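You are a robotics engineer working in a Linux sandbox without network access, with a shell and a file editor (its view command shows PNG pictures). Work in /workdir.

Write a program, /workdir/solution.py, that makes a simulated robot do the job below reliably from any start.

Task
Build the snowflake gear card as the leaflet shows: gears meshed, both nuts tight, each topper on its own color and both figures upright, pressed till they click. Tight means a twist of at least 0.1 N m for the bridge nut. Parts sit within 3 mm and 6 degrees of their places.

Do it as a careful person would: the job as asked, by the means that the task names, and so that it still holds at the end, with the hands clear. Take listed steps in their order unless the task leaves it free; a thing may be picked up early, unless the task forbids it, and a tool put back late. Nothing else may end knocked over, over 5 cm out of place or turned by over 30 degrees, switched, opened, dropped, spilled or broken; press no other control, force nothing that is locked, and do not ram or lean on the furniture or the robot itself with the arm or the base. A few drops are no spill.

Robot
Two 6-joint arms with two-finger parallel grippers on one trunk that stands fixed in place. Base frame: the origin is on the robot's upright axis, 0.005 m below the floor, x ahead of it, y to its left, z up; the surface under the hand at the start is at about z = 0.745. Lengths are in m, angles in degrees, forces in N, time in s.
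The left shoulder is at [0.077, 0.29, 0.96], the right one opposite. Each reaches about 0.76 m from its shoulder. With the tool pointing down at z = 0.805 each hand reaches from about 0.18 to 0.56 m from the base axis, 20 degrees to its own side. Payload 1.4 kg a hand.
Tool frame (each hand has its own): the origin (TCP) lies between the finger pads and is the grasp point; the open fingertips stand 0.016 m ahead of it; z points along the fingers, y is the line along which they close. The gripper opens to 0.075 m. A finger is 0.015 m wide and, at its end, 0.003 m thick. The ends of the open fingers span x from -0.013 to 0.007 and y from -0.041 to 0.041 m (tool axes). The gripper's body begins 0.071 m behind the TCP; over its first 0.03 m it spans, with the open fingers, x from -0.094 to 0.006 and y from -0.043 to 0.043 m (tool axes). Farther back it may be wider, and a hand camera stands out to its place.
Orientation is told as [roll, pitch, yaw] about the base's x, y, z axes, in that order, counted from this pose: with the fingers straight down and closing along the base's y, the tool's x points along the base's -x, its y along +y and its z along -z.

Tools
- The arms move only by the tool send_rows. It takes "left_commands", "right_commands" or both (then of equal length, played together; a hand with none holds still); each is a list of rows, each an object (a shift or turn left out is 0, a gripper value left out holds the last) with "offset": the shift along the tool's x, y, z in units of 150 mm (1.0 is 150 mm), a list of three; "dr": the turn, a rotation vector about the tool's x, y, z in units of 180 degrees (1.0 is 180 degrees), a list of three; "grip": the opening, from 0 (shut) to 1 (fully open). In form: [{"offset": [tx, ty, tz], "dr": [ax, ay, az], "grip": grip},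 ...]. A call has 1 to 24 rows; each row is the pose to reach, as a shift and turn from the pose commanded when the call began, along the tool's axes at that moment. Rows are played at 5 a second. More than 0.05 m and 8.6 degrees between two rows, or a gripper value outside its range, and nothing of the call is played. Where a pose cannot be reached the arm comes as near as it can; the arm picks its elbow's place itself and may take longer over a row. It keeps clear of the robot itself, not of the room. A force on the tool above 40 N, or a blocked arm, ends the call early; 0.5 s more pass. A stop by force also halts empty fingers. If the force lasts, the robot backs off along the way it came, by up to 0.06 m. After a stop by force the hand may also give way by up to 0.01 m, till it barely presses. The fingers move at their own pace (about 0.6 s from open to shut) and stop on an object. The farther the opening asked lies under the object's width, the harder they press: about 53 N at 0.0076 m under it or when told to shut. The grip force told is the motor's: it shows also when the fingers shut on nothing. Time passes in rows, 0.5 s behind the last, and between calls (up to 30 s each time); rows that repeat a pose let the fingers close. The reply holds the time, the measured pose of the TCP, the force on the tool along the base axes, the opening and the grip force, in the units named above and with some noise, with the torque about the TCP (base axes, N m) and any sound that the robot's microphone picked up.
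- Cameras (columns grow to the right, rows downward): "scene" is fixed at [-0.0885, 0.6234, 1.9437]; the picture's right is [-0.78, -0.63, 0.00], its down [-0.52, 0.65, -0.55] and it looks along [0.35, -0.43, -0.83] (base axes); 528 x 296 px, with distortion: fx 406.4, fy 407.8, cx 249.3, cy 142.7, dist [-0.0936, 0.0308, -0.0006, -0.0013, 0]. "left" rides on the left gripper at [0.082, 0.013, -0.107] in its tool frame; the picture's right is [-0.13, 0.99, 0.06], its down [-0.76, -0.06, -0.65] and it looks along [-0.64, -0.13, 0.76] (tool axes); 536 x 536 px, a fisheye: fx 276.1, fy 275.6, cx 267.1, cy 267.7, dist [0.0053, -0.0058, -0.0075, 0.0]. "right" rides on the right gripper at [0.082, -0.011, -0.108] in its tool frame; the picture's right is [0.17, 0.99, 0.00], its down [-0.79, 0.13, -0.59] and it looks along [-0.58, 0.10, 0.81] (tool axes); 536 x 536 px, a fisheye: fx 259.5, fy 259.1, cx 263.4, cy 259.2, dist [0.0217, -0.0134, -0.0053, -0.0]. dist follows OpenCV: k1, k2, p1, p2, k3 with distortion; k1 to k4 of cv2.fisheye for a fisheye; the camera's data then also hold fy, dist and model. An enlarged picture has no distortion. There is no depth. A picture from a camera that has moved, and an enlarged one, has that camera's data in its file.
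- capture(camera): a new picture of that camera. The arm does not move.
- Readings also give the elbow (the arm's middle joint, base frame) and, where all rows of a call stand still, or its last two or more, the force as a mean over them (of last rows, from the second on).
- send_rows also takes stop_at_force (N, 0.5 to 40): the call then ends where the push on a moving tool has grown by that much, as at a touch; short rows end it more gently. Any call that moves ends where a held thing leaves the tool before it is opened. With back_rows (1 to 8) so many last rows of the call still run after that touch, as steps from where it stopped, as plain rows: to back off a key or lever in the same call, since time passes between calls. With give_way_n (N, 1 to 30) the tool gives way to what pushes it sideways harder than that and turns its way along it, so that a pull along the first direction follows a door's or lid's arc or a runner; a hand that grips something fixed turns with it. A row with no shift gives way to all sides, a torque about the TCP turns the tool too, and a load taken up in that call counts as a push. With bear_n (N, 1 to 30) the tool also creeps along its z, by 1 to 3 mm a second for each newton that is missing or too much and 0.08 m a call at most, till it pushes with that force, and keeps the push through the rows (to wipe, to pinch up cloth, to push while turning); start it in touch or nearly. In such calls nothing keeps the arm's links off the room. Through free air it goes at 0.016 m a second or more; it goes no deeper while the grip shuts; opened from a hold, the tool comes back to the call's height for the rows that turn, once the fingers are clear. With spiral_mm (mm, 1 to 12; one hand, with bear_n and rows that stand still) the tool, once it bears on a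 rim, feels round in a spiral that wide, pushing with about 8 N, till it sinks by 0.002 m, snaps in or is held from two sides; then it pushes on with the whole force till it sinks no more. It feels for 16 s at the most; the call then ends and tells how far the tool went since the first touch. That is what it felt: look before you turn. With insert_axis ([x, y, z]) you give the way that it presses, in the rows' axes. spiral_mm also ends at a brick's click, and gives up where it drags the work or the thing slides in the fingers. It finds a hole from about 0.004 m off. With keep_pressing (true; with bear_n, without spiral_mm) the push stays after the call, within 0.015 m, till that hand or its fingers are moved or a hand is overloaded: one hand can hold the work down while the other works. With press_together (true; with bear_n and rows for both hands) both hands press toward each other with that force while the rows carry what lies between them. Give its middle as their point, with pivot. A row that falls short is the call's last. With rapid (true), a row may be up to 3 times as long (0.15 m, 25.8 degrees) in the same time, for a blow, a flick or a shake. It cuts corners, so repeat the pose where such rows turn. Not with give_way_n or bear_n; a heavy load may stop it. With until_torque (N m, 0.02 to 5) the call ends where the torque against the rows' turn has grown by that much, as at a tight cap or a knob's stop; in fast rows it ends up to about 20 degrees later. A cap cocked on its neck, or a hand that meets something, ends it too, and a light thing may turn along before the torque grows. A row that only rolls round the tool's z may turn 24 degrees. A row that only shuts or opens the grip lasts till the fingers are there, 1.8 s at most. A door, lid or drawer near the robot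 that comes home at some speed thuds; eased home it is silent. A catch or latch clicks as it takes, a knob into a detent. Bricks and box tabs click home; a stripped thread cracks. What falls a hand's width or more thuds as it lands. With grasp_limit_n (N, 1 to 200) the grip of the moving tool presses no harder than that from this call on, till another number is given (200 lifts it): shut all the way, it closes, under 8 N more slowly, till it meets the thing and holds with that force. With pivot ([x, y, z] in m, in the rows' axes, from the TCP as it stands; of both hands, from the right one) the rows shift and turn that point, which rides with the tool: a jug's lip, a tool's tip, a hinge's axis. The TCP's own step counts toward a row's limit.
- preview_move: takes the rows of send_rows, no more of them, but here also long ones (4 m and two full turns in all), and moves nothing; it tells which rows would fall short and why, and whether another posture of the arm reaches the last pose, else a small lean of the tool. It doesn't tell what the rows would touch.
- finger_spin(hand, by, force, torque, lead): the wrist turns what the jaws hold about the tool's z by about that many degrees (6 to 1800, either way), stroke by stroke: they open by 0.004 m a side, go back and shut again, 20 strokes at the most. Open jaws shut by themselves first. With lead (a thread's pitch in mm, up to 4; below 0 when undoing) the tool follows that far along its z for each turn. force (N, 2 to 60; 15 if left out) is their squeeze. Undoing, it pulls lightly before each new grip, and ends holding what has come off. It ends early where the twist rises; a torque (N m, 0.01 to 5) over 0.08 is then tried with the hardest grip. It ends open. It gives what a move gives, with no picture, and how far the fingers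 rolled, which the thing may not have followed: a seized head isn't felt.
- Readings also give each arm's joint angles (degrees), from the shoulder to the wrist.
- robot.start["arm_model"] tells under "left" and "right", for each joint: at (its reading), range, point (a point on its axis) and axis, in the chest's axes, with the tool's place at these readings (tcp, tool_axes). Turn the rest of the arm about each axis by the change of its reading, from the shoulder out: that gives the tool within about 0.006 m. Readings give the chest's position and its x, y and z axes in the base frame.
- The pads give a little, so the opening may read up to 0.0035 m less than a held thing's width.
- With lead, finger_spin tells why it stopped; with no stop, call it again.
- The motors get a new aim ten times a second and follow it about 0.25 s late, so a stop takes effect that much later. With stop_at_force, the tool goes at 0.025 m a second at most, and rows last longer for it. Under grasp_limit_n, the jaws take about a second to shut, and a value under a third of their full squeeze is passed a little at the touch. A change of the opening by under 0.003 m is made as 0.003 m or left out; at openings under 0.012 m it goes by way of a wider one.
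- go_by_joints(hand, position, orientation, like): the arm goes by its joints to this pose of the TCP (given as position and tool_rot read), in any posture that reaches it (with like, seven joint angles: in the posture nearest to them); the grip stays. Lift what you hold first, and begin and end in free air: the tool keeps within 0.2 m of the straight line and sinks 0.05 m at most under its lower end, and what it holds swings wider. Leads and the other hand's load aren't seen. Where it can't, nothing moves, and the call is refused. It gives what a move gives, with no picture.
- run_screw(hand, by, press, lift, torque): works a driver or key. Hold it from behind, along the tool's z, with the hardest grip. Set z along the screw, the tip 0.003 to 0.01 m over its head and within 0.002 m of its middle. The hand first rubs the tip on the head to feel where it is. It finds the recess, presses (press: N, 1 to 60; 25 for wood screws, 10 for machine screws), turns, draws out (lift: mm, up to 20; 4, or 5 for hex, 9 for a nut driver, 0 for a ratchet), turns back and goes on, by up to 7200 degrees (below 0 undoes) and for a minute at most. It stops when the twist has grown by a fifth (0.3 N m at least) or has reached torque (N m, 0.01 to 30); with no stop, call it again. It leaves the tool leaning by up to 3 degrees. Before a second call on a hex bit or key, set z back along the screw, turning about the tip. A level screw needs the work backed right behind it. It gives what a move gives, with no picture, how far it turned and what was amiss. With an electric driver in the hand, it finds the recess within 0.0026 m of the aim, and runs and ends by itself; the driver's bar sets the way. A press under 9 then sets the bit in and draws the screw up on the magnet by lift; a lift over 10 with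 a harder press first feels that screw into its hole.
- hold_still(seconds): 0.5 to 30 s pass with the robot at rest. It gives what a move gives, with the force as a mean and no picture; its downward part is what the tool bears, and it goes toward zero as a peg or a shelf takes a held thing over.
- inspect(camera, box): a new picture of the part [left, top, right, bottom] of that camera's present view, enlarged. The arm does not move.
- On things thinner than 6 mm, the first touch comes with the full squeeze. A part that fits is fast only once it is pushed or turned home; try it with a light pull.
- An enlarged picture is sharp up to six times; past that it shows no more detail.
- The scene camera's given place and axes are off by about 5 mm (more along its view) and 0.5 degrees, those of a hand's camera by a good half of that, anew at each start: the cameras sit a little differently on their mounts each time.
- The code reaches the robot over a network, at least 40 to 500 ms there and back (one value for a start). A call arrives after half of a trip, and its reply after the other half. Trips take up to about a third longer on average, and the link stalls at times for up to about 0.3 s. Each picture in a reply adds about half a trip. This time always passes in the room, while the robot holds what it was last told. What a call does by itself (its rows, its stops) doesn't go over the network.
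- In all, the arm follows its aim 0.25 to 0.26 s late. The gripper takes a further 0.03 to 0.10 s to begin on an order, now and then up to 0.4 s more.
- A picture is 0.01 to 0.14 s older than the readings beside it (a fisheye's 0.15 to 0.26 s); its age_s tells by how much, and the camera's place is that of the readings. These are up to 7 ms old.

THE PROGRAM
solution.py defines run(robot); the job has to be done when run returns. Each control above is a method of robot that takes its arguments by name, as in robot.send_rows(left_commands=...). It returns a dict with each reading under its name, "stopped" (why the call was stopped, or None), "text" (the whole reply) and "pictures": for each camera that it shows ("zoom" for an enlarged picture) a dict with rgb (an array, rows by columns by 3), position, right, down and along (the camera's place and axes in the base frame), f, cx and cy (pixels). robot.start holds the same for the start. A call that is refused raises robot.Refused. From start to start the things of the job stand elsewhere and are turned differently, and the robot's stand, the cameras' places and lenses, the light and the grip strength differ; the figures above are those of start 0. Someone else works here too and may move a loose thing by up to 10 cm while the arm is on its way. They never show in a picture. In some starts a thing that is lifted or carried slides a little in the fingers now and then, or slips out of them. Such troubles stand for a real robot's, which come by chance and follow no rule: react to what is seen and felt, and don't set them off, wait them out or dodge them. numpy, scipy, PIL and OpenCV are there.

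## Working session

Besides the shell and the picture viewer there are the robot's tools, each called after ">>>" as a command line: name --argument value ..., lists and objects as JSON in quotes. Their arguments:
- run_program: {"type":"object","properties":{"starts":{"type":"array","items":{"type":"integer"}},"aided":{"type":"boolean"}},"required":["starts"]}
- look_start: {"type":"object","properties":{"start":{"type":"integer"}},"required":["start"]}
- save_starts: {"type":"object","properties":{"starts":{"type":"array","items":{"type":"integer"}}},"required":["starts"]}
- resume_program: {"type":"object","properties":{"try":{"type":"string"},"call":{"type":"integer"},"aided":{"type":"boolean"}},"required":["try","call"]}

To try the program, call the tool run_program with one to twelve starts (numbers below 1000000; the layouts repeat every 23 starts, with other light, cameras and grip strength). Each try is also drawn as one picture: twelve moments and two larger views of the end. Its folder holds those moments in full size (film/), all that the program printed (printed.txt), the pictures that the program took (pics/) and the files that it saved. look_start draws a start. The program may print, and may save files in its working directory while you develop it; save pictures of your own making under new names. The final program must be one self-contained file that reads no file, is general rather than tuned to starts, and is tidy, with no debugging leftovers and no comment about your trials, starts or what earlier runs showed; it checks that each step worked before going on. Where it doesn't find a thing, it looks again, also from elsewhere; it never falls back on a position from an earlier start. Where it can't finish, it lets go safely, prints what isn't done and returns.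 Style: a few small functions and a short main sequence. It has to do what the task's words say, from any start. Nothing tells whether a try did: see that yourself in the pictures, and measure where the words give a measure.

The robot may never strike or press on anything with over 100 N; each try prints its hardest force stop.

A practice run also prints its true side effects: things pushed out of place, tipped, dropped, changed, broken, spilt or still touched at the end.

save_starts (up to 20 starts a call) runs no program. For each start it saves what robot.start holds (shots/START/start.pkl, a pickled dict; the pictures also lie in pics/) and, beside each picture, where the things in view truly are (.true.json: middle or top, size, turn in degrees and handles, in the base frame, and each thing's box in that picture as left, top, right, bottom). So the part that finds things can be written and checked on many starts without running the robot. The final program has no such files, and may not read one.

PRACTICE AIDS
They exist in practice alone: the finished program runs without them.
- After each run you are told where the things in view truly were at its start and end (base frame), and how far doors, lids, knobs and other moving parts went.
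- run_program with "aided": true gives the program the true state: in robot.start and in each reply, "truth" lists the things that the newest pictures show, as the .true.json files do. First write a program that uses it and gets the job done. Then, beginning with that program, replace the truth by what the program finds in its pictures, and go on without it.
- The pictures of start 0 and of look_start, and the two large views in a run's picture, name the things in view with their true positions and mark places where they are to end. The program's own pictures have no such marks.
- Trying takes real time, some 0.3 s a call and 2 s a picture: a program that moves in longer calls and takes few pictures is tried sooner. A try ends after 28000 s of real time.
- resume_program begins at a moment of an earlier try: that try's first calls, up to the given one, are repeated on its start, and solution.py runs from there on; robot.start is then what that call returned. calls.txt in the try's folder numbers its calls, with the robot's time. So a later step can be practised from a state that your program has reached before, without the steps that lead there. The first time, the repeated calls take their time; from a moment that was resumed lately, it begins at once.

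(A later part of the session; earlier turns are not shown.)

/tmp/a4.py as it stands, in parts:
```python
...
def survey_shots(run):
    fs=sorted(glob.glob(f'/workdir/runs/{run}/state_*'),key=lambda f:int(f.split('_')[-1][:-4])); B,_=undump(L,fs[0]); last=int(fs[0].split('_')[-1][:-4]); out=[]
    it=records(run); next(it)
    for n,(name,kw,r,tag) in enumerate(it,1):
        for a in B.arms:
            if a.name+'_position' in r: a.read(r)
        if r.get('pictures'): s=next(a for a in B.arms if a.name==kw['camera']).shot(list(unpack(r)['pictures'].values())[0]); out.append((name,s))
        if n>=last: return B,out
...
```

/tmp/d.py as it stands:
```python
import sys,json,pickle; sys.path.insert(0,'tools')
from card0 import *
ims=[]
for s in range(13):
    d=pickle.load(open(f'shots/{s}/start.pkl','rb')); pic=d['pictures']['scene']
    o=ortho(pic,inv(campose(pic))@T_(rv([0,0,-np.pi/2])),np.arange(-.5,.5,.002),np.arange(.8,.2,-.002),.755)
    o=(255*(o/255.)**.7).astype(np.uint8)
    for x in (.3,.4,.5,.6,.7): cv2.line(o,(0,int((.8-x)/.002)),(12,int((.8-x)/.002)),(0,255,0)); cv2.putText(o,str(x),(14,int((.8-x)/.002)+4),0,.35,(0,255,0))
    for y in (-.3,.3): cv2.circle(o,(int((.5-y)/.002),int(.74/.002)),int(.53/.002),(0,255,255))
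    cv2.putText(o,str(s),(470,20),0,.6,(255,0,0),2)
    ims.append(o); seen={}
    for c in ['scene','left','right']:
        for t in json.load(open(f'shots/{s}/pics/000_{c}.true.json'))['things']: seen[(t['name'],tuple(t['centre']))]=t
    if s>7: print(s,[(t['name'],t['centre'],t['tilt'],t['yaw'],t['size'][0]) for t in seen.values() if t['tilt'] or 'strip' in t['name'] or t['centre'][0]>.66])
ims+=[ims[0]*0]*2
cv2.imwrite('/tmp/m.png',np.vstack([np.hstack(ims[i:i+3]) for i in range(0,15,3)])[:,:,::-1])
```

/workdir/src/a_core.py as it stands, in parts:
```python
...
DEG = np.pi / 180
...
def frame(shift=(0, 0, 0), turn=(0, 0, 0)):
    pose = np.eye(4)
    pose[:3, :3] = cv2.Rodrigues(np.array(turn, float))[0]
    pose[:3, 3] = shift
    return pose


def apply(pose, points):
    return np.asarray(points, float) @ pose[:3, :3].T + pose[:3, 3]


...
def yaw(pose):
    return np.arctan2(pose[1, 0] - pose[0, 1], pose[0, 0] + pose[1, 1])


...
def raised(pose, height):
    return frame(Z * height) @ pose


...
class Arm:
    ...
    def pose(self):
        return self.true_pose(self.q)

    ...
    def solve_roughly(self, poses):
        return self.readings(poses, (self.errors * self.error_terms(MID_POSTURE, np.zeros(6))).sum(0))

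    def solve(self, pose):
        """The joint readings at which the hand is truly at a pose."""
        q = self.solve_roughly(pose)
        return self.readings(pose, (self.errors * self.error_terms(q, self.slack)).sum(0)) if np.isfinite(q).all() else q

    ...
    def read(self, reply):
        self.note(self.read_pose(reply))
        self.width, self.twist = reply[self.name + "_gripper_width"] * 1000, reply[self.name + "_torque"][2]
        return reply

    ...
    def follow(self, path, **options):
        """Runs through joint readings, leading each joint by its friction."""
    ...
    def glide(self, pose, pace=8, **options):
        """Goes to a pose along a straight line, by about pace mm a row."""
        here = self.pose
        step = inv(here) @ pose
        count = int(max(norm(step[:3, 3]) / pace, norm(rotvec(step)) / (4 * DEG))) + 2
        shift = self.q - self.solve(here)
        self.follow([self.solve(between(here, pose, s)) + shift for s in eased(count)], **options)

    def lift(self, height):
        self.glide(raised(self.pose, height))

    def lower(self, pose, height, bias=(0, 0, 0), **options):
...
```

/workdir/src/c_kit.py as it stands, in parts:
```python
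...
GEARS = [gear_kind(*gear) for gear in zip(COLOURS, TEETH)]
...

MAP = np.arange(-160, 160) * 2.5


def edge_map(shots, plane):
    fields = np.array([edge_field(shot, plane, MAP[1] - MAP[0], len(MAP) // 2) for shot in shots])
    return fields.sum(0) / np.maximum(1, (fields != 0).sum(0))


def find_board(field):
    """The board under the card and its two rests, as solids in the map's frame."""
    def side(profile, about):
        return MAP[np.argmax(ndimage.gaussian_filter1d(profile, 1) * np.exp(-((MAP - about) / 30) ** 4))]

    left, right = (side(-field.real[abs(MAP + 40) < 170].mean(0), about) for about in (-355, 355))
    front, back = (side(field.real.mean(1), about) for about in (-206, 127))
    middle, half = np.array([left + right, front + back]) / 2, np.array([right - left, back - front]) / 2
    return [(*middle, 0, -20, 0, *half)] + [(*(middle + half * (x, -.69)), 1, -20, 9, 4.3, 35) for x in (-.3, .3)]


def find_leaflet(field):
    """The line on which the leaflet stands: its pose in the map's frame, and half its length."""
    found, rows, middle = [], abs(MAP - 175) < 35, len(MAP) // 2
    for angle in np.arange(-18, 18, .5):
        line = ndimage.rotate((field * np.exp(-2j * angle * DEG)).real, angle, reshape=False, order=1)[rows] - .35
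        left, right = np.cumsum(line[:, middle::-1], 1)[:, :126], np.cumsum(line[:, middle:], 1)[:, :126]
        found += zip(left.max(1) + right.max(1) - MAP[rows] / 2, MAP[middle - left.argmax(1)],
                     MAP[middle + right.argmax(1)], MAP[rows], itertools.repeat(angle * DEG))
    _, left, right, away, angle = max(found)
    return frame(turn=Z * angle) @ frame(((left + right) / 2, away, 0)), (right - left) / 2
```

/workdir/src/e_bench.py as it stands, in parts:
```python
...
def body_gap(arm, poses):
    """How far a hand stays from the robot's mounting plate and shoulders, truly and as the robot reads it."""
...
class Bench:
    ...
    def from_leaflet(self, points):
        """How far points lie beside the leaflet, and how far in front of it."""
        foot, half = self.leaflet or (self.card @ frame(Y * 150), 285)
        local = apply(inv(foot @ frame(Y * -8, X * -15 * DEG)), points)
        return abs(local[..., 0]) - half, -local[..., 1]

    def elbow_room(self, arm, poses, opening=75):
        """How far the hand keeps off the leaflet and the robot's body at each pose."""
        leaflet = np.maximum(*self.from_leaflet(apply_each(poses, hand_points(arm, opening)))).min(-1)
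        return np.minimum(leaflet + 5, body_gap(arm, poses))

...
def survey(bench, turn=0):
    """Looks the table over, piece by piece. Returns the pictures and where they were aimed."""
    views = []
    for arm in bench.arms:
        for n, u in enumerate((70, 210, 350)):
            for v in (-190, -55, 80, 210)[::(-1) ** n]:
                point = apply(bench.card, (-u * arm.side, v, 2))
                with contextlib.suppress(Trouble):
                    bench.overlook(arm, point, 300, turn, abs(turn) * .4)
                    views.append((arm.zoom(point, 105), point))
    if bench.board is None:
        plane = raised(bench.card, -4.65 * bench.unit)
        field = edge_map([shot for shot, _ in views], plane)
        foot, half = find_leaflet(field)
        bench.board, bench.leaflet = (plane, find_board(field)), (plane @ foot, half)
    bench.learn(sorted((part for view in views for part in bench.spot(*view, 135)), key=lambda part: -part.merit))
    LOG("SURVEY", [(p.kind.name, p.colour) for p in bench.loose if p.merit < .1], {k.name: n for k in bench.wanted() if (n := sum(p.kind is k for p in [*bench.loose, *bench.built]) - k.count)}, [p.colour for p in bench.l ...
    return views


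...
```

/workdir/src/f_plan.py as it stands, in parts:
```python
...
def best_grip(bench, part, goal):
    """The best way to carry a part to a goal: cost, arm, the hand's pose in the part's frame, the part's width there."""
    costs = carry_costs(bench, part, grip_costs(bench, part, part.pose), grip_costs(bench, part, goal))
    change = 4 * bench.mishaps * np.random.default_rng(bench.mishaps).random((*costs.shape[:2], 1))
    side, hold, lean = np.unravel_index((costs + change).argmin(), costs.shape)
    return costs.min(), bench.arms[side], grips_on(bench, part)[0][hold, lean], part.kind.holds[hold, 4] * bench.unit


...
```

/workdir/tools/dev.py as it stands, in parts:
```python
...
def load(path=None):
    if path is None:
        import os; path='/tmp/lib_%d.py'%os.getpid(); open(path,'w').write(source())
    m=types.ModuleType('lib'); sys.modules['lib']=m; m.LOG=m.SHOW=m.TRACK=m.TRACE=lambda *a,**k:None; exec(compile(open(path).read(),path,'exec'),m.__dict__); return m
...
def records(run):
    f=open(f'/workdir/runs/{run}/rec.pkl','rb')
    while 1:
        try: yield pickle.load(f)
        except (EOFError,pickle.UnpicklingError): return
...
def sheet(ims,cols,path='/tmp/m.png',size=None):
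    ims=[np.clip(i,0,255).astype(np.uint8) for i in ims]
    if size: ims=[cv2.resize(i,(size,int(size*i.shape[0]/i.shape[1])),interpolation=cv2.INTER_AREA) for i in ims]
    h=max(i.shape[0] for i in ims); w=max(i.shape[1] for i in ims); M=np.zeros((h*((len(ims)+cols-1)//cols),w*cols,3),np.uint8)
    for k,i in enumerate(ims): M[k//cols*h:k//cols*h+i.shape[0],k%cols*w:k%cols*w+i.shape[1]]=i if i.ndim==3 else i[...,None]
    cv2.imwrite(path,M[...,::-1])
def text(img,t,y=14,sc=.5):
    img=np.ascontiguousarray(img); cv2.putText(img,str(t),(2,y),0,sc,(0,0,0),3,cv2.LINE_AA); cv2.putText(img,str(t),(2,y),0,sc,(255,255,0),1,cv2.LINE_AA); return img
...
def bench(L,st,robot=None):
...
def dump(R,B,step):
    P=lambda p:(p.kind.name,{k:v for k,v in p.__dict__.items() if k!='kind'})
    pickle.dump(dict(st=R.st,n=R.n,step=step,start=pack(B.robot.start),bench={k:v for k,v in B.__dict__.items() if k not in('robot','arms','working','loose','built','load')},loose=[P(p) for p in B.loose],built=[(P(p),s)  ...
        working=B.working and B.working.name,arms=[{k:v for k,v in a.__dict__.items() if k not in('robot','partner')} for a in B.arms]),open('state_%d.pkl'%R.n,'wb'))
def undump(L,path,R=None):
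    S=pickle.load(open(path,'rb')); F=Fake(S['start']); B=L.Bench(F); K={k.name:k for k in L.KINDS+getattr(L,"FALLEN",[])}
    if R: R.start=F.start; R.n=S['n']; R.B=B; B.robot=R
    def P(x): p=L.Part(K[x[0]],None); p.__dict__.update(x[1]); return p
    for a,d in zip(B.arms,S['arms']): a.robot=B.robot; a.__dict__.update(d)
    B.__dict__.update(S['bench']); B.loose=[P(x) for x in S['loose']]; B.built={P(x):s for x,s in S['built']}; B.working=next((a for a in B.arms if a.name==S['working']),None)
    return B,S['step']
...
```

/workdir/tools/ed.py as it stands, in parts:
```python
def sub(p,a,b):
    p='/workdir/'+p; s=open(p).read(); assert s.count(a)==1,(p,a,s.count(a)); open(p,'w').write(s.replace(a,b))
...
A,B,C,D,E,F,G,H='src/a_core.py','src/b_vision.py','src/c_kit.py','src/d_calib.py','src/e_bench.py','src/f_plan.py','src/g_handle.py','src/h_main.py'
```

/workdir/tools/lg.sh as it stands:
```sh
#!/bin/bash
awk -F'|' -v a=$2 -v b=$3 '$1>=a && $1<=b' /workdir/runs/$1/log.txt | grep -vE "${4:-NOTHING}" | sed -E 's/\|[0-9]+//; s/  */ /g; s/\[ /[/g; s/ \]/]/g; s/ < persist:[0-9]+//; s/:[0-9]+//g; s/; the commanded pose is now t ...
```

View /tmp/m.png

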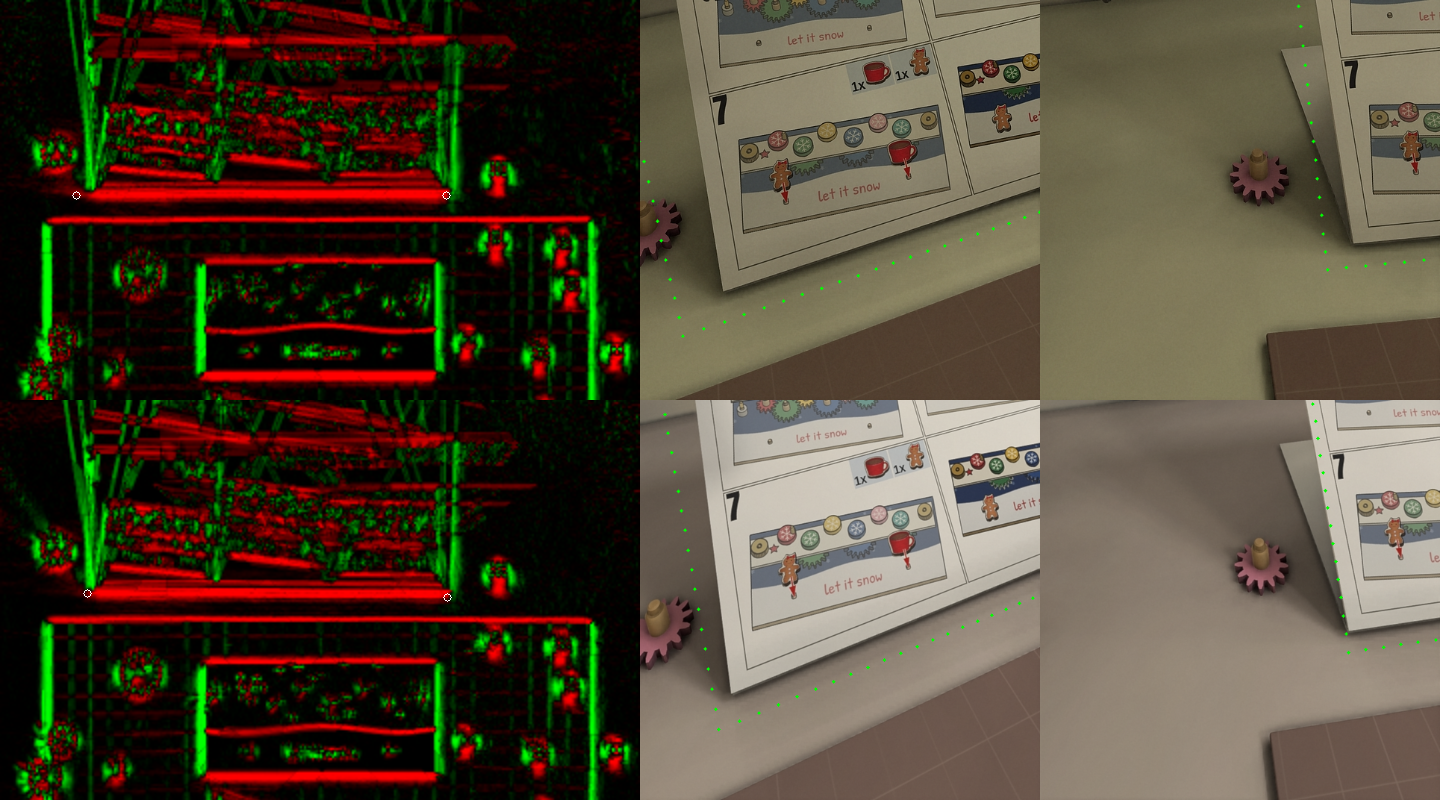

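```bash
cd /workdir && cat > /tmp/a5.py <<'E'
import sys; sys.path.insert(0,'/tmp')
from a4 import *
out={}
for run in sorted(glob.glob('/workdir/runs/041*')+glob.glob('/workdir/runs/040*')+glob.glob('/workdir/runs/038*')+glob.glob('/workdir/runs/03*start65')+glob.glob('/workdir/runs/03*start7[01]'))[int(sys.argv[1])::2]:
    run=run.split('/')[-1]
    try: B,sh=survey_shots(run)
    except Exception as e: print(run,e); continue
    zs=[s for k,s in sh if k=='inspect']; foot,half=B.leaflet
    face=foot@frame((0,10,0),X*75*DEG)
    out[run]=(edge_map(zs,B.board[0]),edge_map(zs,face)[150:230],half,inv(B.board[0])@foot)
pickle.dump(out,open('/tmp/leaf%s.pkl'%sys.argv[1],'wb'))
E
time (python /tmp/a5.py 0 & python /tmp/a5.py 1; wait); cat > /tmp/a6.py <<'E'
import sys; sys.path.insert(0,'/tmp')
from a4 import *
D={**pickle.load(open('/tmp/leaf0.pkl','rb')),**pickle.load(open('/tmp/leaf1.pkl','rb'))}; ims=[]
for run in sorted(D,key=lambda r:int(r.split('start')[1])%23):
    g,f,half,foot=D[run]; f=f[:60,50:270]
    im=np.clip(np.dstack([f.real,-f.real,0*f.real])*300,0,255).astype(np.uint8); im=cv2.resize(im,None,fx=2,fy=1.3)[::-1].copy()
    for e in(-half,half): x=int(((e+400)/2.5-50+.5)*2); cv2.line(im,(x,55),(x,78),(255,255,255))
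    ims.append(text(im,int(run.split('start')[1])%23))
sheet(ims,3)
E
python /tmp/a6.py
```

```text
real	1m25.628s
user	2m43.173s
sys	0m2.341s
```

View /tmp/m.png

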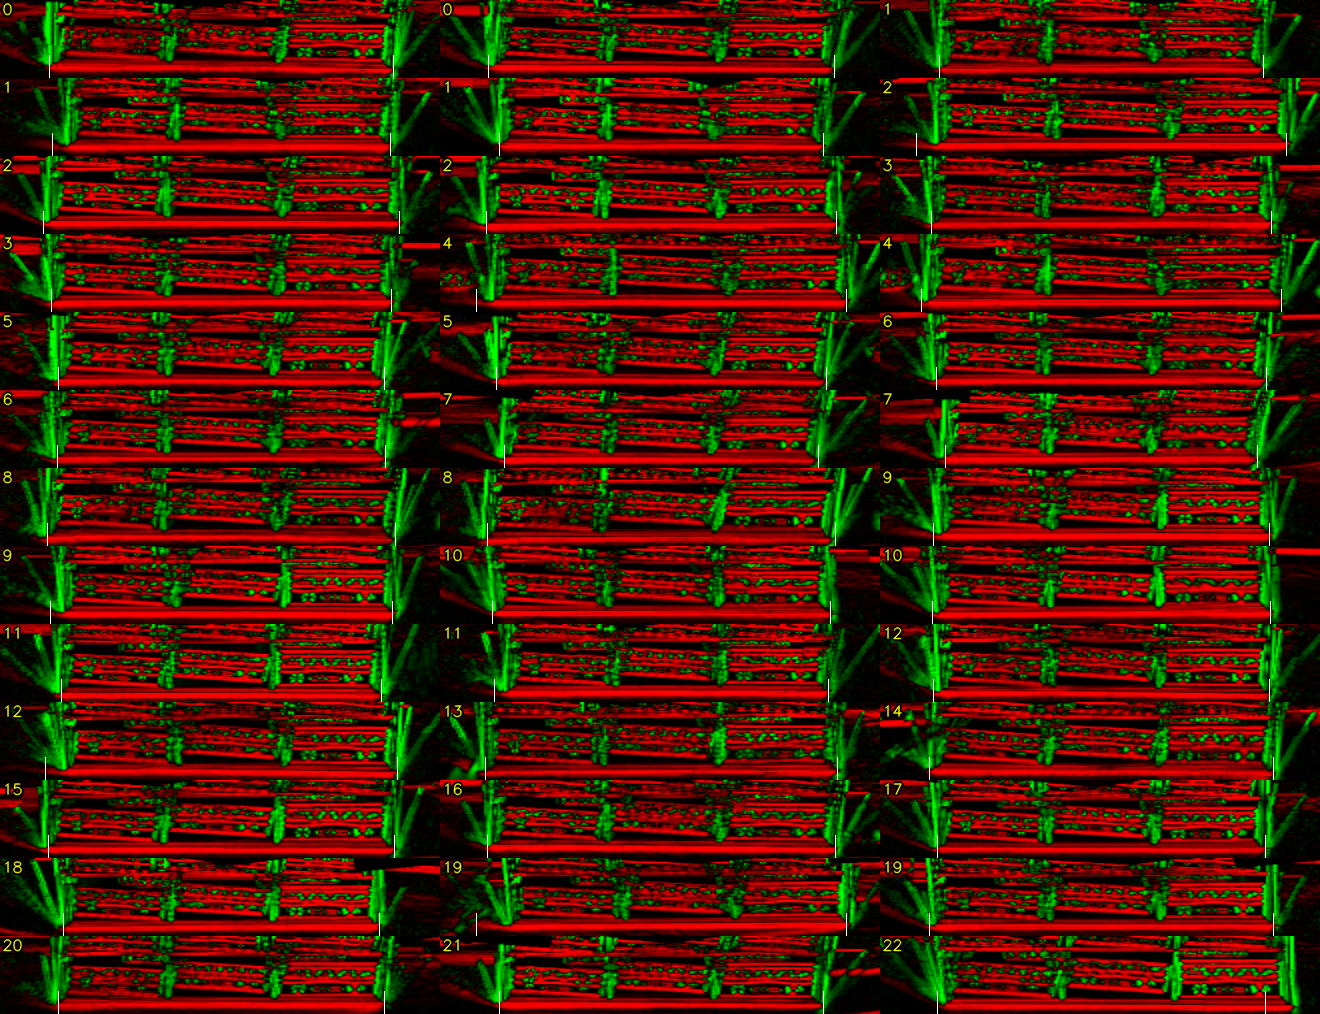

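```bash
cd /workdir && cat tools/ed.py && python - <<'E'
import sys; sys.path.insert(0,'tools')
from ed import *
sub(C,'''def find_board(field):
    """The board under the card and its two rests, as solids in the map's frame."""
    def side(profile, about):
        return MAP[np.argmax(ndimage.gaussian_filter1d(profile, 1) * np.exp(-((MAP - about) / 30) ** 4))]

    left, right = (side(-field.real[abs(MAP + 40) < 170].mean(0), about) for about in (-355, 355))
    front, back = (side(field.real.mean(1), about) for about in (-206, 127))
''','''def peak(profile, about, within=30):
    return MAP[np.argmax(ndimage.gaussian_filter1d(profile, 1) * np.exp(-((MAP - about) / within) ** 4))]


def find_board(field):
    """The board under the card and its two rests, as solids in the map's frame."""
    left, right = (peak(-field.real[abs(MAP + 40) < 170].mean(0), about) for about in (-355, 355))
    front, back = (peak(field.real.mean(1), about) for about in (-206, 127))
''')
sub(C,'''def find_leaflet(field):
    """The line on which the leaflet stands: its pose in the map's frame, and half its length."""''','''def find_leaflet(shots, plane, field):
    """The line on which the leaflet stands, from one of its sides to the other: its pose, and half its length."""''')
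sub(C,'''    return frame(turn=Z * angle) @ frame(((left + right) / 2, away, 0)), (right - left) / 2
''','''    foot = plane @ frame(turn=Z * angle) @ frame(Y * away)
    face = edge_map(shots, foot @ frame(Y * 12, X * (np.pi / 2 - LEAFLET_LEAN)))
    left, right = (peak(-face.real[abs(MAP - 55) < 45].mean(0), about, 50) for about in (left, right))
    return foot @ frame(X * (left + right) / 2), (right - left) / 2 + 2
''')
sub(C,"MAP = np.arange(-160, 160) * 2.5\n","MAP = np.arange(-160, 160) * 2.5\nLEAFLET_LEAN = 15 * DEG\n")
sub(E,"X * -15 * DEG)","-X * LEAFLET_LEAN)")
sub(E,'''        plane = raised(bench.card, -4.65 * bench.unit)
        field = edge_map([shot for shot, _ in views], plane)
        foot, half = find_leaflet(field)
        bench.board, bench.leaflet = (plane, find_board(field)), (plane @ foot, half)
''','''        shots, plane = [shot for shot, _ in views], raised(bench.card, -4.65 * bench.unit)
        field = edge_map(shots, plane)
        bench.board, bench.leaflet = (plane, find_board(field)), find_leaflet(shots, plane, field)
''')
E
cat > /tmp/a5.py <<'E'
import sys; sys.path.insert(0,'/tmp')
from a4 import *
out={}
for run in sorted(glob.glob('/workdir/runs/041*')+glob.glob('/workdir/runs/040*')+glob.glob('/workdir/runs/038*')+glob.glob('/workdir/runs/03*start65')+glob.glob('/workdir/runs/03[23]*start4')+glob.glob('/workdir/runs/03*start7[01]'))[int(sys.argv[1])::2]:
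    run=run.split('/')[-1]
    try: B,sh=survey_shots(run)
    except Exception as e: print(run,e); continue
    zs=[s for k,s in sh if k=='inspect']; new=find_leaflet(zs,B.board[0],edge_map(zs,B.board[0]))
    ends=lambda l:[round(apply(inv(B.card)@l[0],(e*l[1],0,0))[0]) for e in(-1,1)]
    out[run]=(ends(B.leaflet),ends(new),new)
pickle.dump(out,open('/tmp/leaf%s.pkl'%sys.argv[1],'wb'))
E
(python /tmp/a5.py 0 & python /tmp/a5.py 1; wait); python - <<'E'
import pickle
D={**pickle.load(open('/tmp/leaf0.pkl','rb')),**pickle.load(open('/tmp/leaf1.pkl','rb'))}
for k in range(23): print(k,' | '.join('%s>%s'%(v[0],v[1]) for r,v in sorted(D.items()) if int(r.split('start')[1])%23==k).replace(', ',','))
E
```

```text
def sub(p,a,b):
    p='/workdir/'+p; s=open(p).read(); assert s.count(a)==1,(p,a,s.count(a)); open(p,'w').write(s.replace(a,b))
def cut(p,a,b,new):
    p='/workdir/'+p; s=open(p).read(); i=s.index(a); j=s.index(b,i) if b else len(s); open(p,'w').write(s[:i]+new+s[j:])
A,B,C,D,E,F,G,H='src/a_core.py','src/b_vision.py','src/c_kit.py','src/d_calib.py','src/e_bench.py','src/f_plan.py','src/g_handle.py','src/h_main.py'
0 [-202,230]>[-201,244] | [-201,228]>[-203,235]
1 [-288,134]>[-270,141] | [-270,135]>[-272,140] | [-270,135]>[-272,142]
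2 [-294,169]>[-271,166] | [-266,171]>[-271,166] | [-274,171]>[-271,166]
3 [-161,264]>[-165,266] | [-161,264]>[-165,261]
4 [-292,158]>[-287,154] | [-292,158]>[-287,152] | [-291,159]>[-286,166] | [-305,158]>[-287,152]
5 [-200,204]>[-207,209] | [-204,205]>[-206,210]
6 [-198,211]>[-205,218] | [-198,214]>[-205,218]
7 [-215,170]>[-217,174] | [-213,169]>[-218,176]
8 [-235,197]>[-239,201] | [-237,195]>[-241,202]
9 [-144,275]>[-141,282] | [-152,275]>[-141,272]
10 [-133,287]>[-133,284] | [-131,289]>[-133,283]
11 [-155,245]>[-162,252] | [-172,245]>[-160,252]
12 [-241,199]>[-223,204] | [-223,197]>[-220,204]
13 [-165,274]>[-172,281]
14 [-145,284]>[-144,291]
15 [-147,283]>[-154,275]
16 [-256,177]>[-255,172]
17 [-187,222]>[-192,229]
18 [-168,212]>[-172,216]
19 [-247,213]>[-210,212] | [-212,216]>[-211,210]
20 [-275,132]>[-280,139]
21 [-235,163]>[-237,167]
22 [-109,300]>[-106,337]
```

```bash
cd /workdir && tools/lg.sh 041_start118 750 850 "lower| at |card 0.9|TEXT heard" | cut -c1-130; echo; awk '/ card /{gsub(/[][]/," "); if (($5^2+$6^2)>25) print}  /=== STEP/{print $1,$5,$6,$7}' runs/041_start127/log.txt | sed 's/  */ /g' | sed -n '9,45p'
```

```text
750 === STEP 13 teal topper cpu 114
752 track 0.93 6 [-0.26 3.32 0.01] [0.29 -0.99 -0.02] tilt 0.8
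752 WAY topper 24.7 inf
752 PICK topper teal 24.7 right lean 45 roll 0 [719.92 -292.22 741.89]
754 track 0.93 6 [3.07 -2.47 -0.91] [0.08 -0.09 -0.05] tilt 0.7
757 track 0.92 8 [0.47 3.15 1.23] [0.21 -0.27 0.23] tilt 0.5
759 track 0.93 6 [0.33 0.94 -0.21] [0.17 0.04 0.22] tilt 0.3
761 track 0.95 6 [0.02 -0.99 -0.24] [-0.03 -0.01 -0.08] tilt 0.3
763 track 0.95 6 [0.24 -0.92 1.17] [-0.01 -0.08 -0.06] tilt 0.4
765 gripped 25.3 of 28.3 [3.31 1.87 4.63]
765 TROUBLE 0 play < follow < glide < lift < lift < fetch < fit_part out of reach
774 track 0.23 6 [0.08 -1.42 -0.2] [0.31 0.11 1.31] tilt 0.0
775 track 0.21 6 [-0.26 -2.56 -0.89] [-0.59 -0.76 0.14] tilt 1.3
776 track 0.19 6 [-0.25 -1.89 -0.65] [0.31 0.12 -0.62] tilt 0.0
779 TROUBLE 1 examine < clear_the_way < fit_part the part is not where it was
787 track 0.00 6 [0.26 0.1 -0.] [0.9 -0.98 -0.] tilt 0.0
788 track 0.00 6 [0.26 0.1 -0.] [0.9 -0.98 -0.] tilt 0.0
789 track 0.00 6 [0.26 0.1 -0.] [0.9 -0.98 -0.] tilt 0.0
792 TROUBLE 2 examine < clear_the_way < fit_part the part is not where it was
803 track 0.93 8 [-0.38 3.47 -3.17] [0.39 -1.28 -0.27] tilt 0.8
803 WAY topper 62.4 inf
803 PICK topper teal 62.4 right lean 45 roll 0 [719.91 -290.52 741.93]
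805 track 0.90 6 [2.45 -1.88 -1.61] [0.06 -0.03 -0.01] tilt 0.7
808 track 0.93 8 [1.53 2.57 1.95] [0.31 -0.46 0.2] tilt 0.4
810 track 0.95 6 [-0.63 0.75 -0.79] [0.04 0.15 0.16] tilt 0.3
813 track 0.94 6 [0.76 0.44 0.23] [-0.09 -0.18 -0.2] tilt 0.5
815 track 0.92 6 [-0.44 -0.26 1.36] [-0.05 0.02 0.18] tilt 0.5
817 gripped 25.0 of 28.3 [5.87 1.81 4.27]
817 TROUBLE 3 play < follow < glide < lift < lift < fetch < fit_part out of reach
826 track 0.66 6 [-2.65 1.39 -3.14] [0.41 0.2 1.44] tilt 0.1
826 WAY topper 76.1 inf
826 PICK topper teal 76.1 right lean 45 roll 0 [720.94 -287.5 739.93]
830 track 0.95 6 [1.16 -1.18 0.9] [-0.61 0.2 -0.64] tilt 0.7
833 track 0.97 6 [0.9 0.68 1.72] [0.3 -0.34 0.14] tilt 0.4
835 track 0.97 6 [-0.24 -0.21 0.06] [-0.14 -0.08 -0.12] tilt 0.5
837 track 0.98 6 [-0.02 0.43 0.35] [-0.02 -0.04 0.05] tilt 0.6
839 track 0.97 6 [-0.46 0.06 -0.52] [0.02 0.08 -0.04] tilt 0.5
840 gripped 26.2 of 28.3 [0.57 -0.23 -6.21]
842 track 0.85 6 [0.23 0.6 -0.21] [0.51 0.34 -0.12] tilt 0.1
842 seen [217.02 117.67 -7.31] [0.05 0.17 62.13]
842 carry 1.5
845 track 0.87 6 [0.34 0.25 -0.] [0.23 -0.31 -0.03] tilt 0.6
845 seen [2.29 0.49 27.93] [0.37 -0.49 -0.09]
847 card 1.00 1 [-0.49 -0.07 -0.27] tilt 0.1
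848 track 0.86 6 [0.11 0.07 -0.02] [0.02 -0.04 0.02] tilt 0.5
848 seen [0.31 1.26 15.38] [0.12 -0.47 0.02]
850 press 8 True

299|545 right spacer cpu
328|599 bridge strip cpu
350|639 left nut cpu
391|716 tightening the left
526|919 right nut cpu
581|1054 tightening the right
716|1271 teal topper cpu
743|1315 pink topper cpu
769|1350 blue topper cpu
795|1391 yellow topper cpu
819|1428 green topper cpu
843|1462 red topper cpu
870|1504 gingerbread man cpu
913|1591 mug cpu 185
```

```bash
cd /workdir && tools/lg.sh 041_start118 752 842 "track| at |card 0.9|TEXT heard" | cut -c1-130; echo; python - <<'E'
import sys; sys.path.insert(0,'/workdir/tools')
from dev import *
L=load(); from lib import *
fs=sorted(glob.glob('/workdir/runs/041_start127/state_*'),key=lambda f:int(f.split('_')[-1][:-4]))
for f in fs:
    S=pickle.load(open(f,'rb')); c=S['bench']['card']; print(S['step'],S['n'],c[:2,3].round(),round(yaw(c)/DEG,1),end=' ; ')
print()
f=open('/workdir/runs/041_start118/follow.pkl','rb')
while 1:
    try: d=pickle.load(f)
    except EOFError: break
    if 752<=d['n']<=765 or 826<d['n']<842: print(d['n'],d['by'][-1],(d['path'][-1]/DEG).round(1),((d['q']-d['path'][-1])/DEG).round(2),d['lead'].round(1))
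E
grep -B1 -A12 "PICK topper teal" runs/038_start95/log.txt | cut -c1-110
```

```text
752 WAY topper 24.7 inf
752 PICK topper teal 24.7 right lean 45 roll 0 [719.92 -292.22 741.89]
756 lower 17 [-2.54 1.68 -2.07] bias [0. 0. 0.]
758 lower 5 [0.08 -1.18 -4.] bias [1.8 0.72 1.8]
760 lower 5 [-0.95 0.84 -1.32] bias [2.43 1.84 3.6]
762 lower 5 [4.19 0.93 8.51] bias [3.17 0.68 4.62]
765 gripped 25.3 of 28.3 [3.31 1.87 4.63]
765 TROUBLE 0 play < follow < glide < lift < lift < fetch < fit_part out of reach
779 TROUBLE 1 examine < clear_the_way < fit_part the part is not where it was
792 TROUBLE 2 examine < clear_the_way < fit_part the part is not where it was
803 WAY topper 62.4 inf
803 PICK topper teal 62.4 right lean 45 roll 0 [719.91 -290.52 741.93]
807 lower 17 [-2.02 1.68 -2.26] bias [0. 0. 0.]
809 lower 5 [1.51 -0.31 2.88] bias [1.8 0.49 1.8]
812 lower 6 [-2.63 1.4 -3.83] bias [0.76 1.03 0.]
814 lower 5 [5.63 1.06 5.88] bias [2.56 0.24 1.8]
817 gripped 25.0 of 28.3 [5.87 1.81 4.27]
817 TROUBLE 3 play < follow < glide < lift < lift < fetch < fit_part out of reach
826 WAY topper 76.1 inf
826 PICK topper teal 76.1 right lean 45 roll 0 [720.94 -287.5 739.93]
832 lower 17 [-0.68 -0.26 -0.17] bias [0. 0. 0.]
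834 lower 5 [-0.31 -0.2 -3.08] bias [1.09 0.16 1.23]
836 lower 5 [3.06 -0.03 -1.57] bias [1.46 0.05 3.03]
838 lower 5 [0.15 -0.32 -7.24] bias [0.15 0. 4.48]
840 gripped 26.2 of 28.3 [0.57 -0.23 -6.21]
842 seen [217.02 117.67 -7.31] [0.05 0.17 62.13]
842 carry 1.5

0 107 [433. -92.] -94.6 ; 1 131 [432. -91.] -94.5 ; 2 155 [431. -92.] -94.5 ; 3 184 [433. -92.] -94.4 ; 4 207 [432. -93.] -94.5 ; 5 239 [424. -99.] -86.4 ; 6 272 [424. -98.] -86.7 ; 7 299 [424. -99.] -86.6 ; 8 328 [ 424. -100.] -86.6 ; 9 350 [ 424. -100.] -86.5 ; 10 391 [ 424. -100.] -86.7 ; 11 526 [ 425. -102.] -87.7 ; 12 581 [ 425. -102.] -87.6 ; 13 716 [ 426. -106.] -88.6 ; 14 743 [ 425. -106.] -88.3 ; 15 769 [ 425. -106.] -88.3 ; 16 795 [ 424. -105.] -88.3 ; 17 819 [ 424. -105.] -88.3 ; 18 843 [ 425. -106.] -88.4 ; 19 870 [ 424. -105.] -88.3 ; 20 913 [ 424. -105.] -88.3 ; 
753 swing [  0.3  75.8 -55.3 -63.3   5.4   5.8] [-0.03 -0.37  0.46 -0.17 -0.1  -0.06] [-0.3  1.   1.  -1.   1.   1. ]
755 glide [  0.1  78.3 -56.9 -64.3   5.6   5.9] [ 0.06 -0.28  0.31 -0.16 -0.17 -0.08] [-1.  1. -1. -1.  1.  1.]
756 lower [  0.   80.1 -56.6 -66.4   5.6   5.9] [-0.1  -0.23  0.72 -0.04  0.18  0.1 ] [-1.  1.  1. -1.  1.  1.]
758 lower [  0.2  80.3 -57.5 -66.    5.5   5.8] [-0.04  0.07  1.28 -1.25 -0.12  0.07] [ 1.   1.   0.5 -1.  -1.  -1. ]
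760 lower [  0.5  80.5 -58.3 -65.5   5.6   5.7] [-0.03 -0.5   2.07 -1.3   0.07  0.01] [ 0.9  1.   1.  -1.   1.  -1. ]
762 lower [  0.4  80.7 -58.9 -65.    5.8   5.8] [-0.06 -0.41  0.3  -0.32  0.    0.03] [-1.   1.   1.  -1.   0.7 -0.9]
827 swing [ 25.   10.    9.6 -17.4   0.7   1.1] [ 0.02 -0.46 -0.08 -0.13 -0.13 -0.01] [ 1. -1.  1.  1. -1. -1.]
829 swing [  2.3  75.6 -54.7 -64.3  -4.9  -5.2] [-0.16 -1.1   2.44 -0.99  0.06  0.02] [-0.1  1.   1.  -1.  -0.2 -0.2]
831 glide [  2.7  78.  -56.7 -64.1  -5.8  -5.5] [-0.02  0.07 -0.05  0.01  0.26  0.1 ] [ 1.  1. -1.  1. -1. -1.]
832 lower [  2.8  79.8 -56.3 -66.3  -5.8  -5.4] [ 0.02 -0.15  0.32 -0.11 -0.21  0.02] [ 0.7  1.   1.  -1.  -0.8 -0.8]
834 lower [  2.8  79.7 -56.6 -66.3  -5.6  -5.4] [-0.17  0.12  0.73 -0.69  0.03  0.02] [-1.  1.  1. -1.  1. -1.]
836 lower [  2.7  79.5 -56.7 -66.1  -5.7  -5.4] [ 0.15  1.11 -1.15 -0.04 -0.12 -0.18] [ 0.9  1.   1.  -1.  -0.9 -0.9]
838 lower [  2.8  78.7 -55.5 -66.6  -5.8  -5.4] [-0.19  1.27  0.11 -1.42  0.05  0.05] [-0.8  1.   1.  -1.  -0.5  1. ]
841 glide [  2.7  76.9 -56.1 -64.1  -5.7  -5.3] [-0.08  0.12 -0.11 -0.21  0.   -0.07] [ 0.6 -1.  -1.   1.  -0.4 -0.4]
748|1242 WAY topper 26.2 inf
748|1242 PICK topper teal 26.2 right lean 45 roll 0 [ 722.71 -290.86  741.96]
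750|1244   track 0.84 10 [1.34 3.87 3.26] [ 0.21 -0.33  0.41] tilt 0.6
752|1249    lower 17 [ 0.18 -0.73 -1.8 ] bias [0. 0. 0.]
753|1249   track 0.91 6 [-0.48  0.1  -1.91] [0.23 0.11 0.03] tilt 0.3
754|1250   gripped 26.5 of 28.3 [ 0.7  -0.44 -0.71]
756|1252   track 0.53 8 [1.03 0.25 5.55] [  0.35  -0.43 -34.12] tilt 0.6
756|1252   seen [219.8  122.63   0.86] [ 0.33 -0.74 86.98]
756|1252   carry 0.3
758|1257   card 1.00 1 [-0.36  0.29  0.71] tilt 0.1
759|1257   track 0.89 6 [ 1.78  0.77 -0.51] [  0.17  -0.33 -25.42] tilt 0.1
759|1257   seen [-0.16  2.33 22.55] [ -0.1    0.16 -25.05]
761|1260   card 0.99 1 [ 0.34  0.33 -0.87] tilt 0.2
762|1260   track 0.95 6 [ 0.04 -0.03  0.03] [-0.13 -0.07 -0.33] tilt 0.3
```

```bash
cd /workdir; tools/lg.sh 041_start127 207 240 "TEXT heard" | cut -c1-110
```

```text
207 === STEP 4 pink gear cpu 51
209 track 0.98 6 [0.77 -1.3 -0.65] [-0.23 -0.02 -0.04] tilt 0.3
209 WAY pink gear 5.9 inf
209 PICK pink gear None 5.9 left lean 35 roll 0 [514.54 147.9 758.39]
211 track 0.97 6 [0.81 -0.87 -1.25] [0.07 0.31 0.03] tilt 0.3
213 lower 26 [-0.07 0.41 0.37] bias [0. 0. 0.]
214 track 0.96 6 [-0.24 -0.17 0.31] [0. -0.05 0.01] tilt 0.3
215 gripped 10.4 of 11.9 [-0.1 0.37 -0.56]
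217 track 0.93 6 [0.38 0.16 0.34] [-0.03 0.01 -0.02] tilt 0.3
217 seen [-298.74 30.3 24.74] [-0.07 -0.29 -92.55]
217 carry 2.3
219 card 0.98 1 [-0.35 -0.12 0.67] tilt 0.1
220 track 0.95 6 [-0.07 0.12 0.06] [0.12 0.06 0.09] tilt 1.4
220 seen [-2.51 -3.18 27.18] [0.46 1.16 -0.05]
222 card 0.98 1 [-1.4 -1.14 -3.17] tilt 0.3
223 track 0.96 6 [-0.06 0.05 -0.01] [-0.07 -0.13 -0.02] tilt 0.3
223 seen [0.3 0.05 17.68] [0.05 0.04 -0.2]
224 at [0.64 0.9 2.79] -0.03
225 at [3.09 2.09 3.77] -0.06
227 card 0.98 1 [2.49 1.41 3.04] tilt 0.2
228 track 0.95 6 [-0.15 0.12 0.11] [0.15 0.37 -0.06] tilt 0.3
228 seen [-0.64 -0.02 8.48] [-0.42 0.11 -0.28]
229 at [-1.09 0.46 5.91] -0.05
230 at [0.16 0.23 1.63] -0.09
232 card 0.98 1 [1.62 -3.91 0.05] tilt 0.2
233 track 0.95 6 [-0.01 -0. 0.01] [-0.01 0.03 -0.3] tilt 0.2
233 seen [-0.32 0.05 7.96] [0.1 -0.03 -3.46]
234 at [-0.24 0.08 5.36] -0.01
235 at [0.64 0.02 0.5] -0.03
235 ON after 2 rubbed
237 track 0.92 6 [0.32 0.03 -0.16] [0.2 -0.01 -0.53] tilt 0.0
238 card 0.97 2 [3.8 -3.97 0.09] tilt 0.2
238 FREE True [0.07 0.2 0.25] [-0.05 -0.15 -5.65]
239 === STEP 5 teal gear cpu 54
```

```bash
cd /workdir && python - <<'E'
import sys; sys.path.insert(0,'/workdir/tools')
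from dev import *
L=load(); from lib import *
out=[]
for run in sorted(glob.glob('/workdir/runs/03[3-9]_*')+glob.glob('/workdir/runs/04*')):
    fs=sorted(glob.glob(run+'/state_*'),key=lambda f:int(f.split('_')[-1][:-4]))
    if len(fs)<15: continue
    a,b=(pickle.load(open(f,'rb'))['bench']['card'] for f in (fs[0],fs[-1])); out.append((round(abs(yaw(inv(a)@b))/DEG,1),round(norm((a-b)[:2,3])),run[-12:]))
print(len(out),[tuple(map(str,o)) for o in sorted(out)[-6:]],sorted(o[1] for o in out)[-8:])
E
python - <<'E'
import sys; sys.path.insert(0,'/workdir/tools')
from ed import *
sub(A,'''        self.glide(raised(self.pose, height))
''','''        """Goes straight up, or up and back where the arm is too short for that."""
        poses = [frame((-back, 0, height)) @ self.pose for back in range(0, 41, 8)]
        self.glide(max(poses, key=lambda pose: np.isfinite(self.solve(pose)).all()))
''')
sub(E,'''        """How far the hand keeps off the leaflet and the robot's body at each pose."""''','''        """How far the hand keeps off the robot's body and the leaflet at each pose; it may just graze the leaflet."""''')
sub(E,"np.minimum(leaflet + 5, body_gap(arm, poses))","np.minimum(np.interp(leaflet, (-24, -4, 995), (0, 1, 1000)), body_gap(arm, poses))")
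E
cat > /tmp/a7.py <<'E'
import sys; sys.path.insert(0,'/workdir/tools')
from dev import *
L=load(); from lib import *
# far lift
for n0 in (765,817):
    B,_=undump(L,'/workdir/runs/041_start118/state_750.pkl'); arm=B.arms[1]
    for n,(name,kw,r,tag) in enumerate(records('041_start118')):
        if n>750 and 'right_position' in r: arm.read(r)
        if n==n0: break
    print(arm.q/DEG,arm.solve(arm.pose)/DEG,arm.pose[:3,3],arm.drift,arm.fade)
    for back in(0,8,16): print(back,[round(arm.solve(frame((-back*s,0,30*s))@arm.pose)[2]/DEG,1) for s in np.linspace(0,1,6)],arm.solve_roughly(frame((-back,0,30))@arm.pose)[2]/DEG)
D={**pickle.load(open('/tmp/leaf0.pkl','rb')),**pickle.load(open('/tmp/leaf1.pkl','rb'))}
B,_=undump(L,'/workdir/runs/041_start119/state_216.pkl'); p=[p for p in B.loose if p.kind is GEARS[4]][0]
for leaf in (B.leaflet,D['041_start119'][2]):
  B.leaflet=leaf
  for at in((729.4,322.4,744.7),(739,321.3,745),(734,319.8,748)):
    p.pose[:3,3]=at; c,a,g,w=best_grip(B,p,B.card); print(at,round(c,1),np.arcsin(-g[2,0])/DEG,g[2,1]/DEG)
E
python /tmp/a7.py
```

```text
66 [('2.4', '1', '/038_start93'), ('2.4', '2', '040_start115'), ('2.6', '1', '040_start107'), ('2.9', '5', '041_start116'), ('3.4', '11', '041_start125'), ('6.3', '16', '041_start127')] [9, 9, 9, 9, 10, 11, 11, 16]
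[  0.36  80.51 -58.62 -65.39   5.79   5.75] [  0.37  80.44 -58.47 -65.45   5.78   5.75] [ 721.74 -291.21  766.91] [-11.68   8.72   4.7 ] 42.372222937769685
0 [np.float64(-58.5), np.float64(-58.6), np.float64(-58.7), np.float64(-58.9), np.float64(-59.2), np.float64(nan)] nan
8 [np.float64(-58.5), np.float64(-57.2), np.float64(-55.9), np.float64(-54.8), np.float64(-53.7), np.float64(-52.8)] -52.64046663322979
16 [np.float64(-58.5), np.float64(-55.8), np.float64(-53.3), np.float64(-51.0), np.float64(-48.9), np.float64(-47.0)] -46.83977248768412
[  0.73  80.88 -59.06 -65.81   5.83   6.01] [  0.74  80.78 -58.87 -65.89   5.83   6.  ] [ 723.87 -287.71  766.69] [-11.68   8.72   4.7 ] 42.372222937769685
0 [np.float64(-58.9), np.float64(-58.9), np.float64(-59.1), np.float64(-59.3), np.float64(nan), np.float64(nan)] nan
8 [np.float64(-58.9), np.float64(-57.6), np.float64(-56.3), np.float64(-55.1), np.float64(-54.1), np.float64(-53.1)] -52.91654906510446
16 [np.float64(-58.9), np.float64(-56.2), np.float64(-53.7), np.float64(-51.4), np.float64(-49.2), np.float64(-47.3)] -47.09386115358486
(729.4, 322.4, 744.7) 65.5 44.445079966579286 -7.974031306759855
(739, 321.3, 745) 70.7 44.445079966579286 -7.974031306759855
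(734, 319.8, 748) 70.4 44.445079966579286 -7.974031306759855
(729.4, 322.4, 744.7) 28.8 45.00000000000001 0.0
(739, 321.3, 745) 37.0 45.00000000000001 0.0
(734, 319.8, 748) 43.7 45.00000000000001 0.0/tmp/lib_15961.py:1169: RuntimeWarning: divide by zero encountered in divide
  limits = (20 / air + 12 * (arm.margin(frame((15, 0, 40)) @ poses) < 0)) * (1 + bench.mishaps)
```

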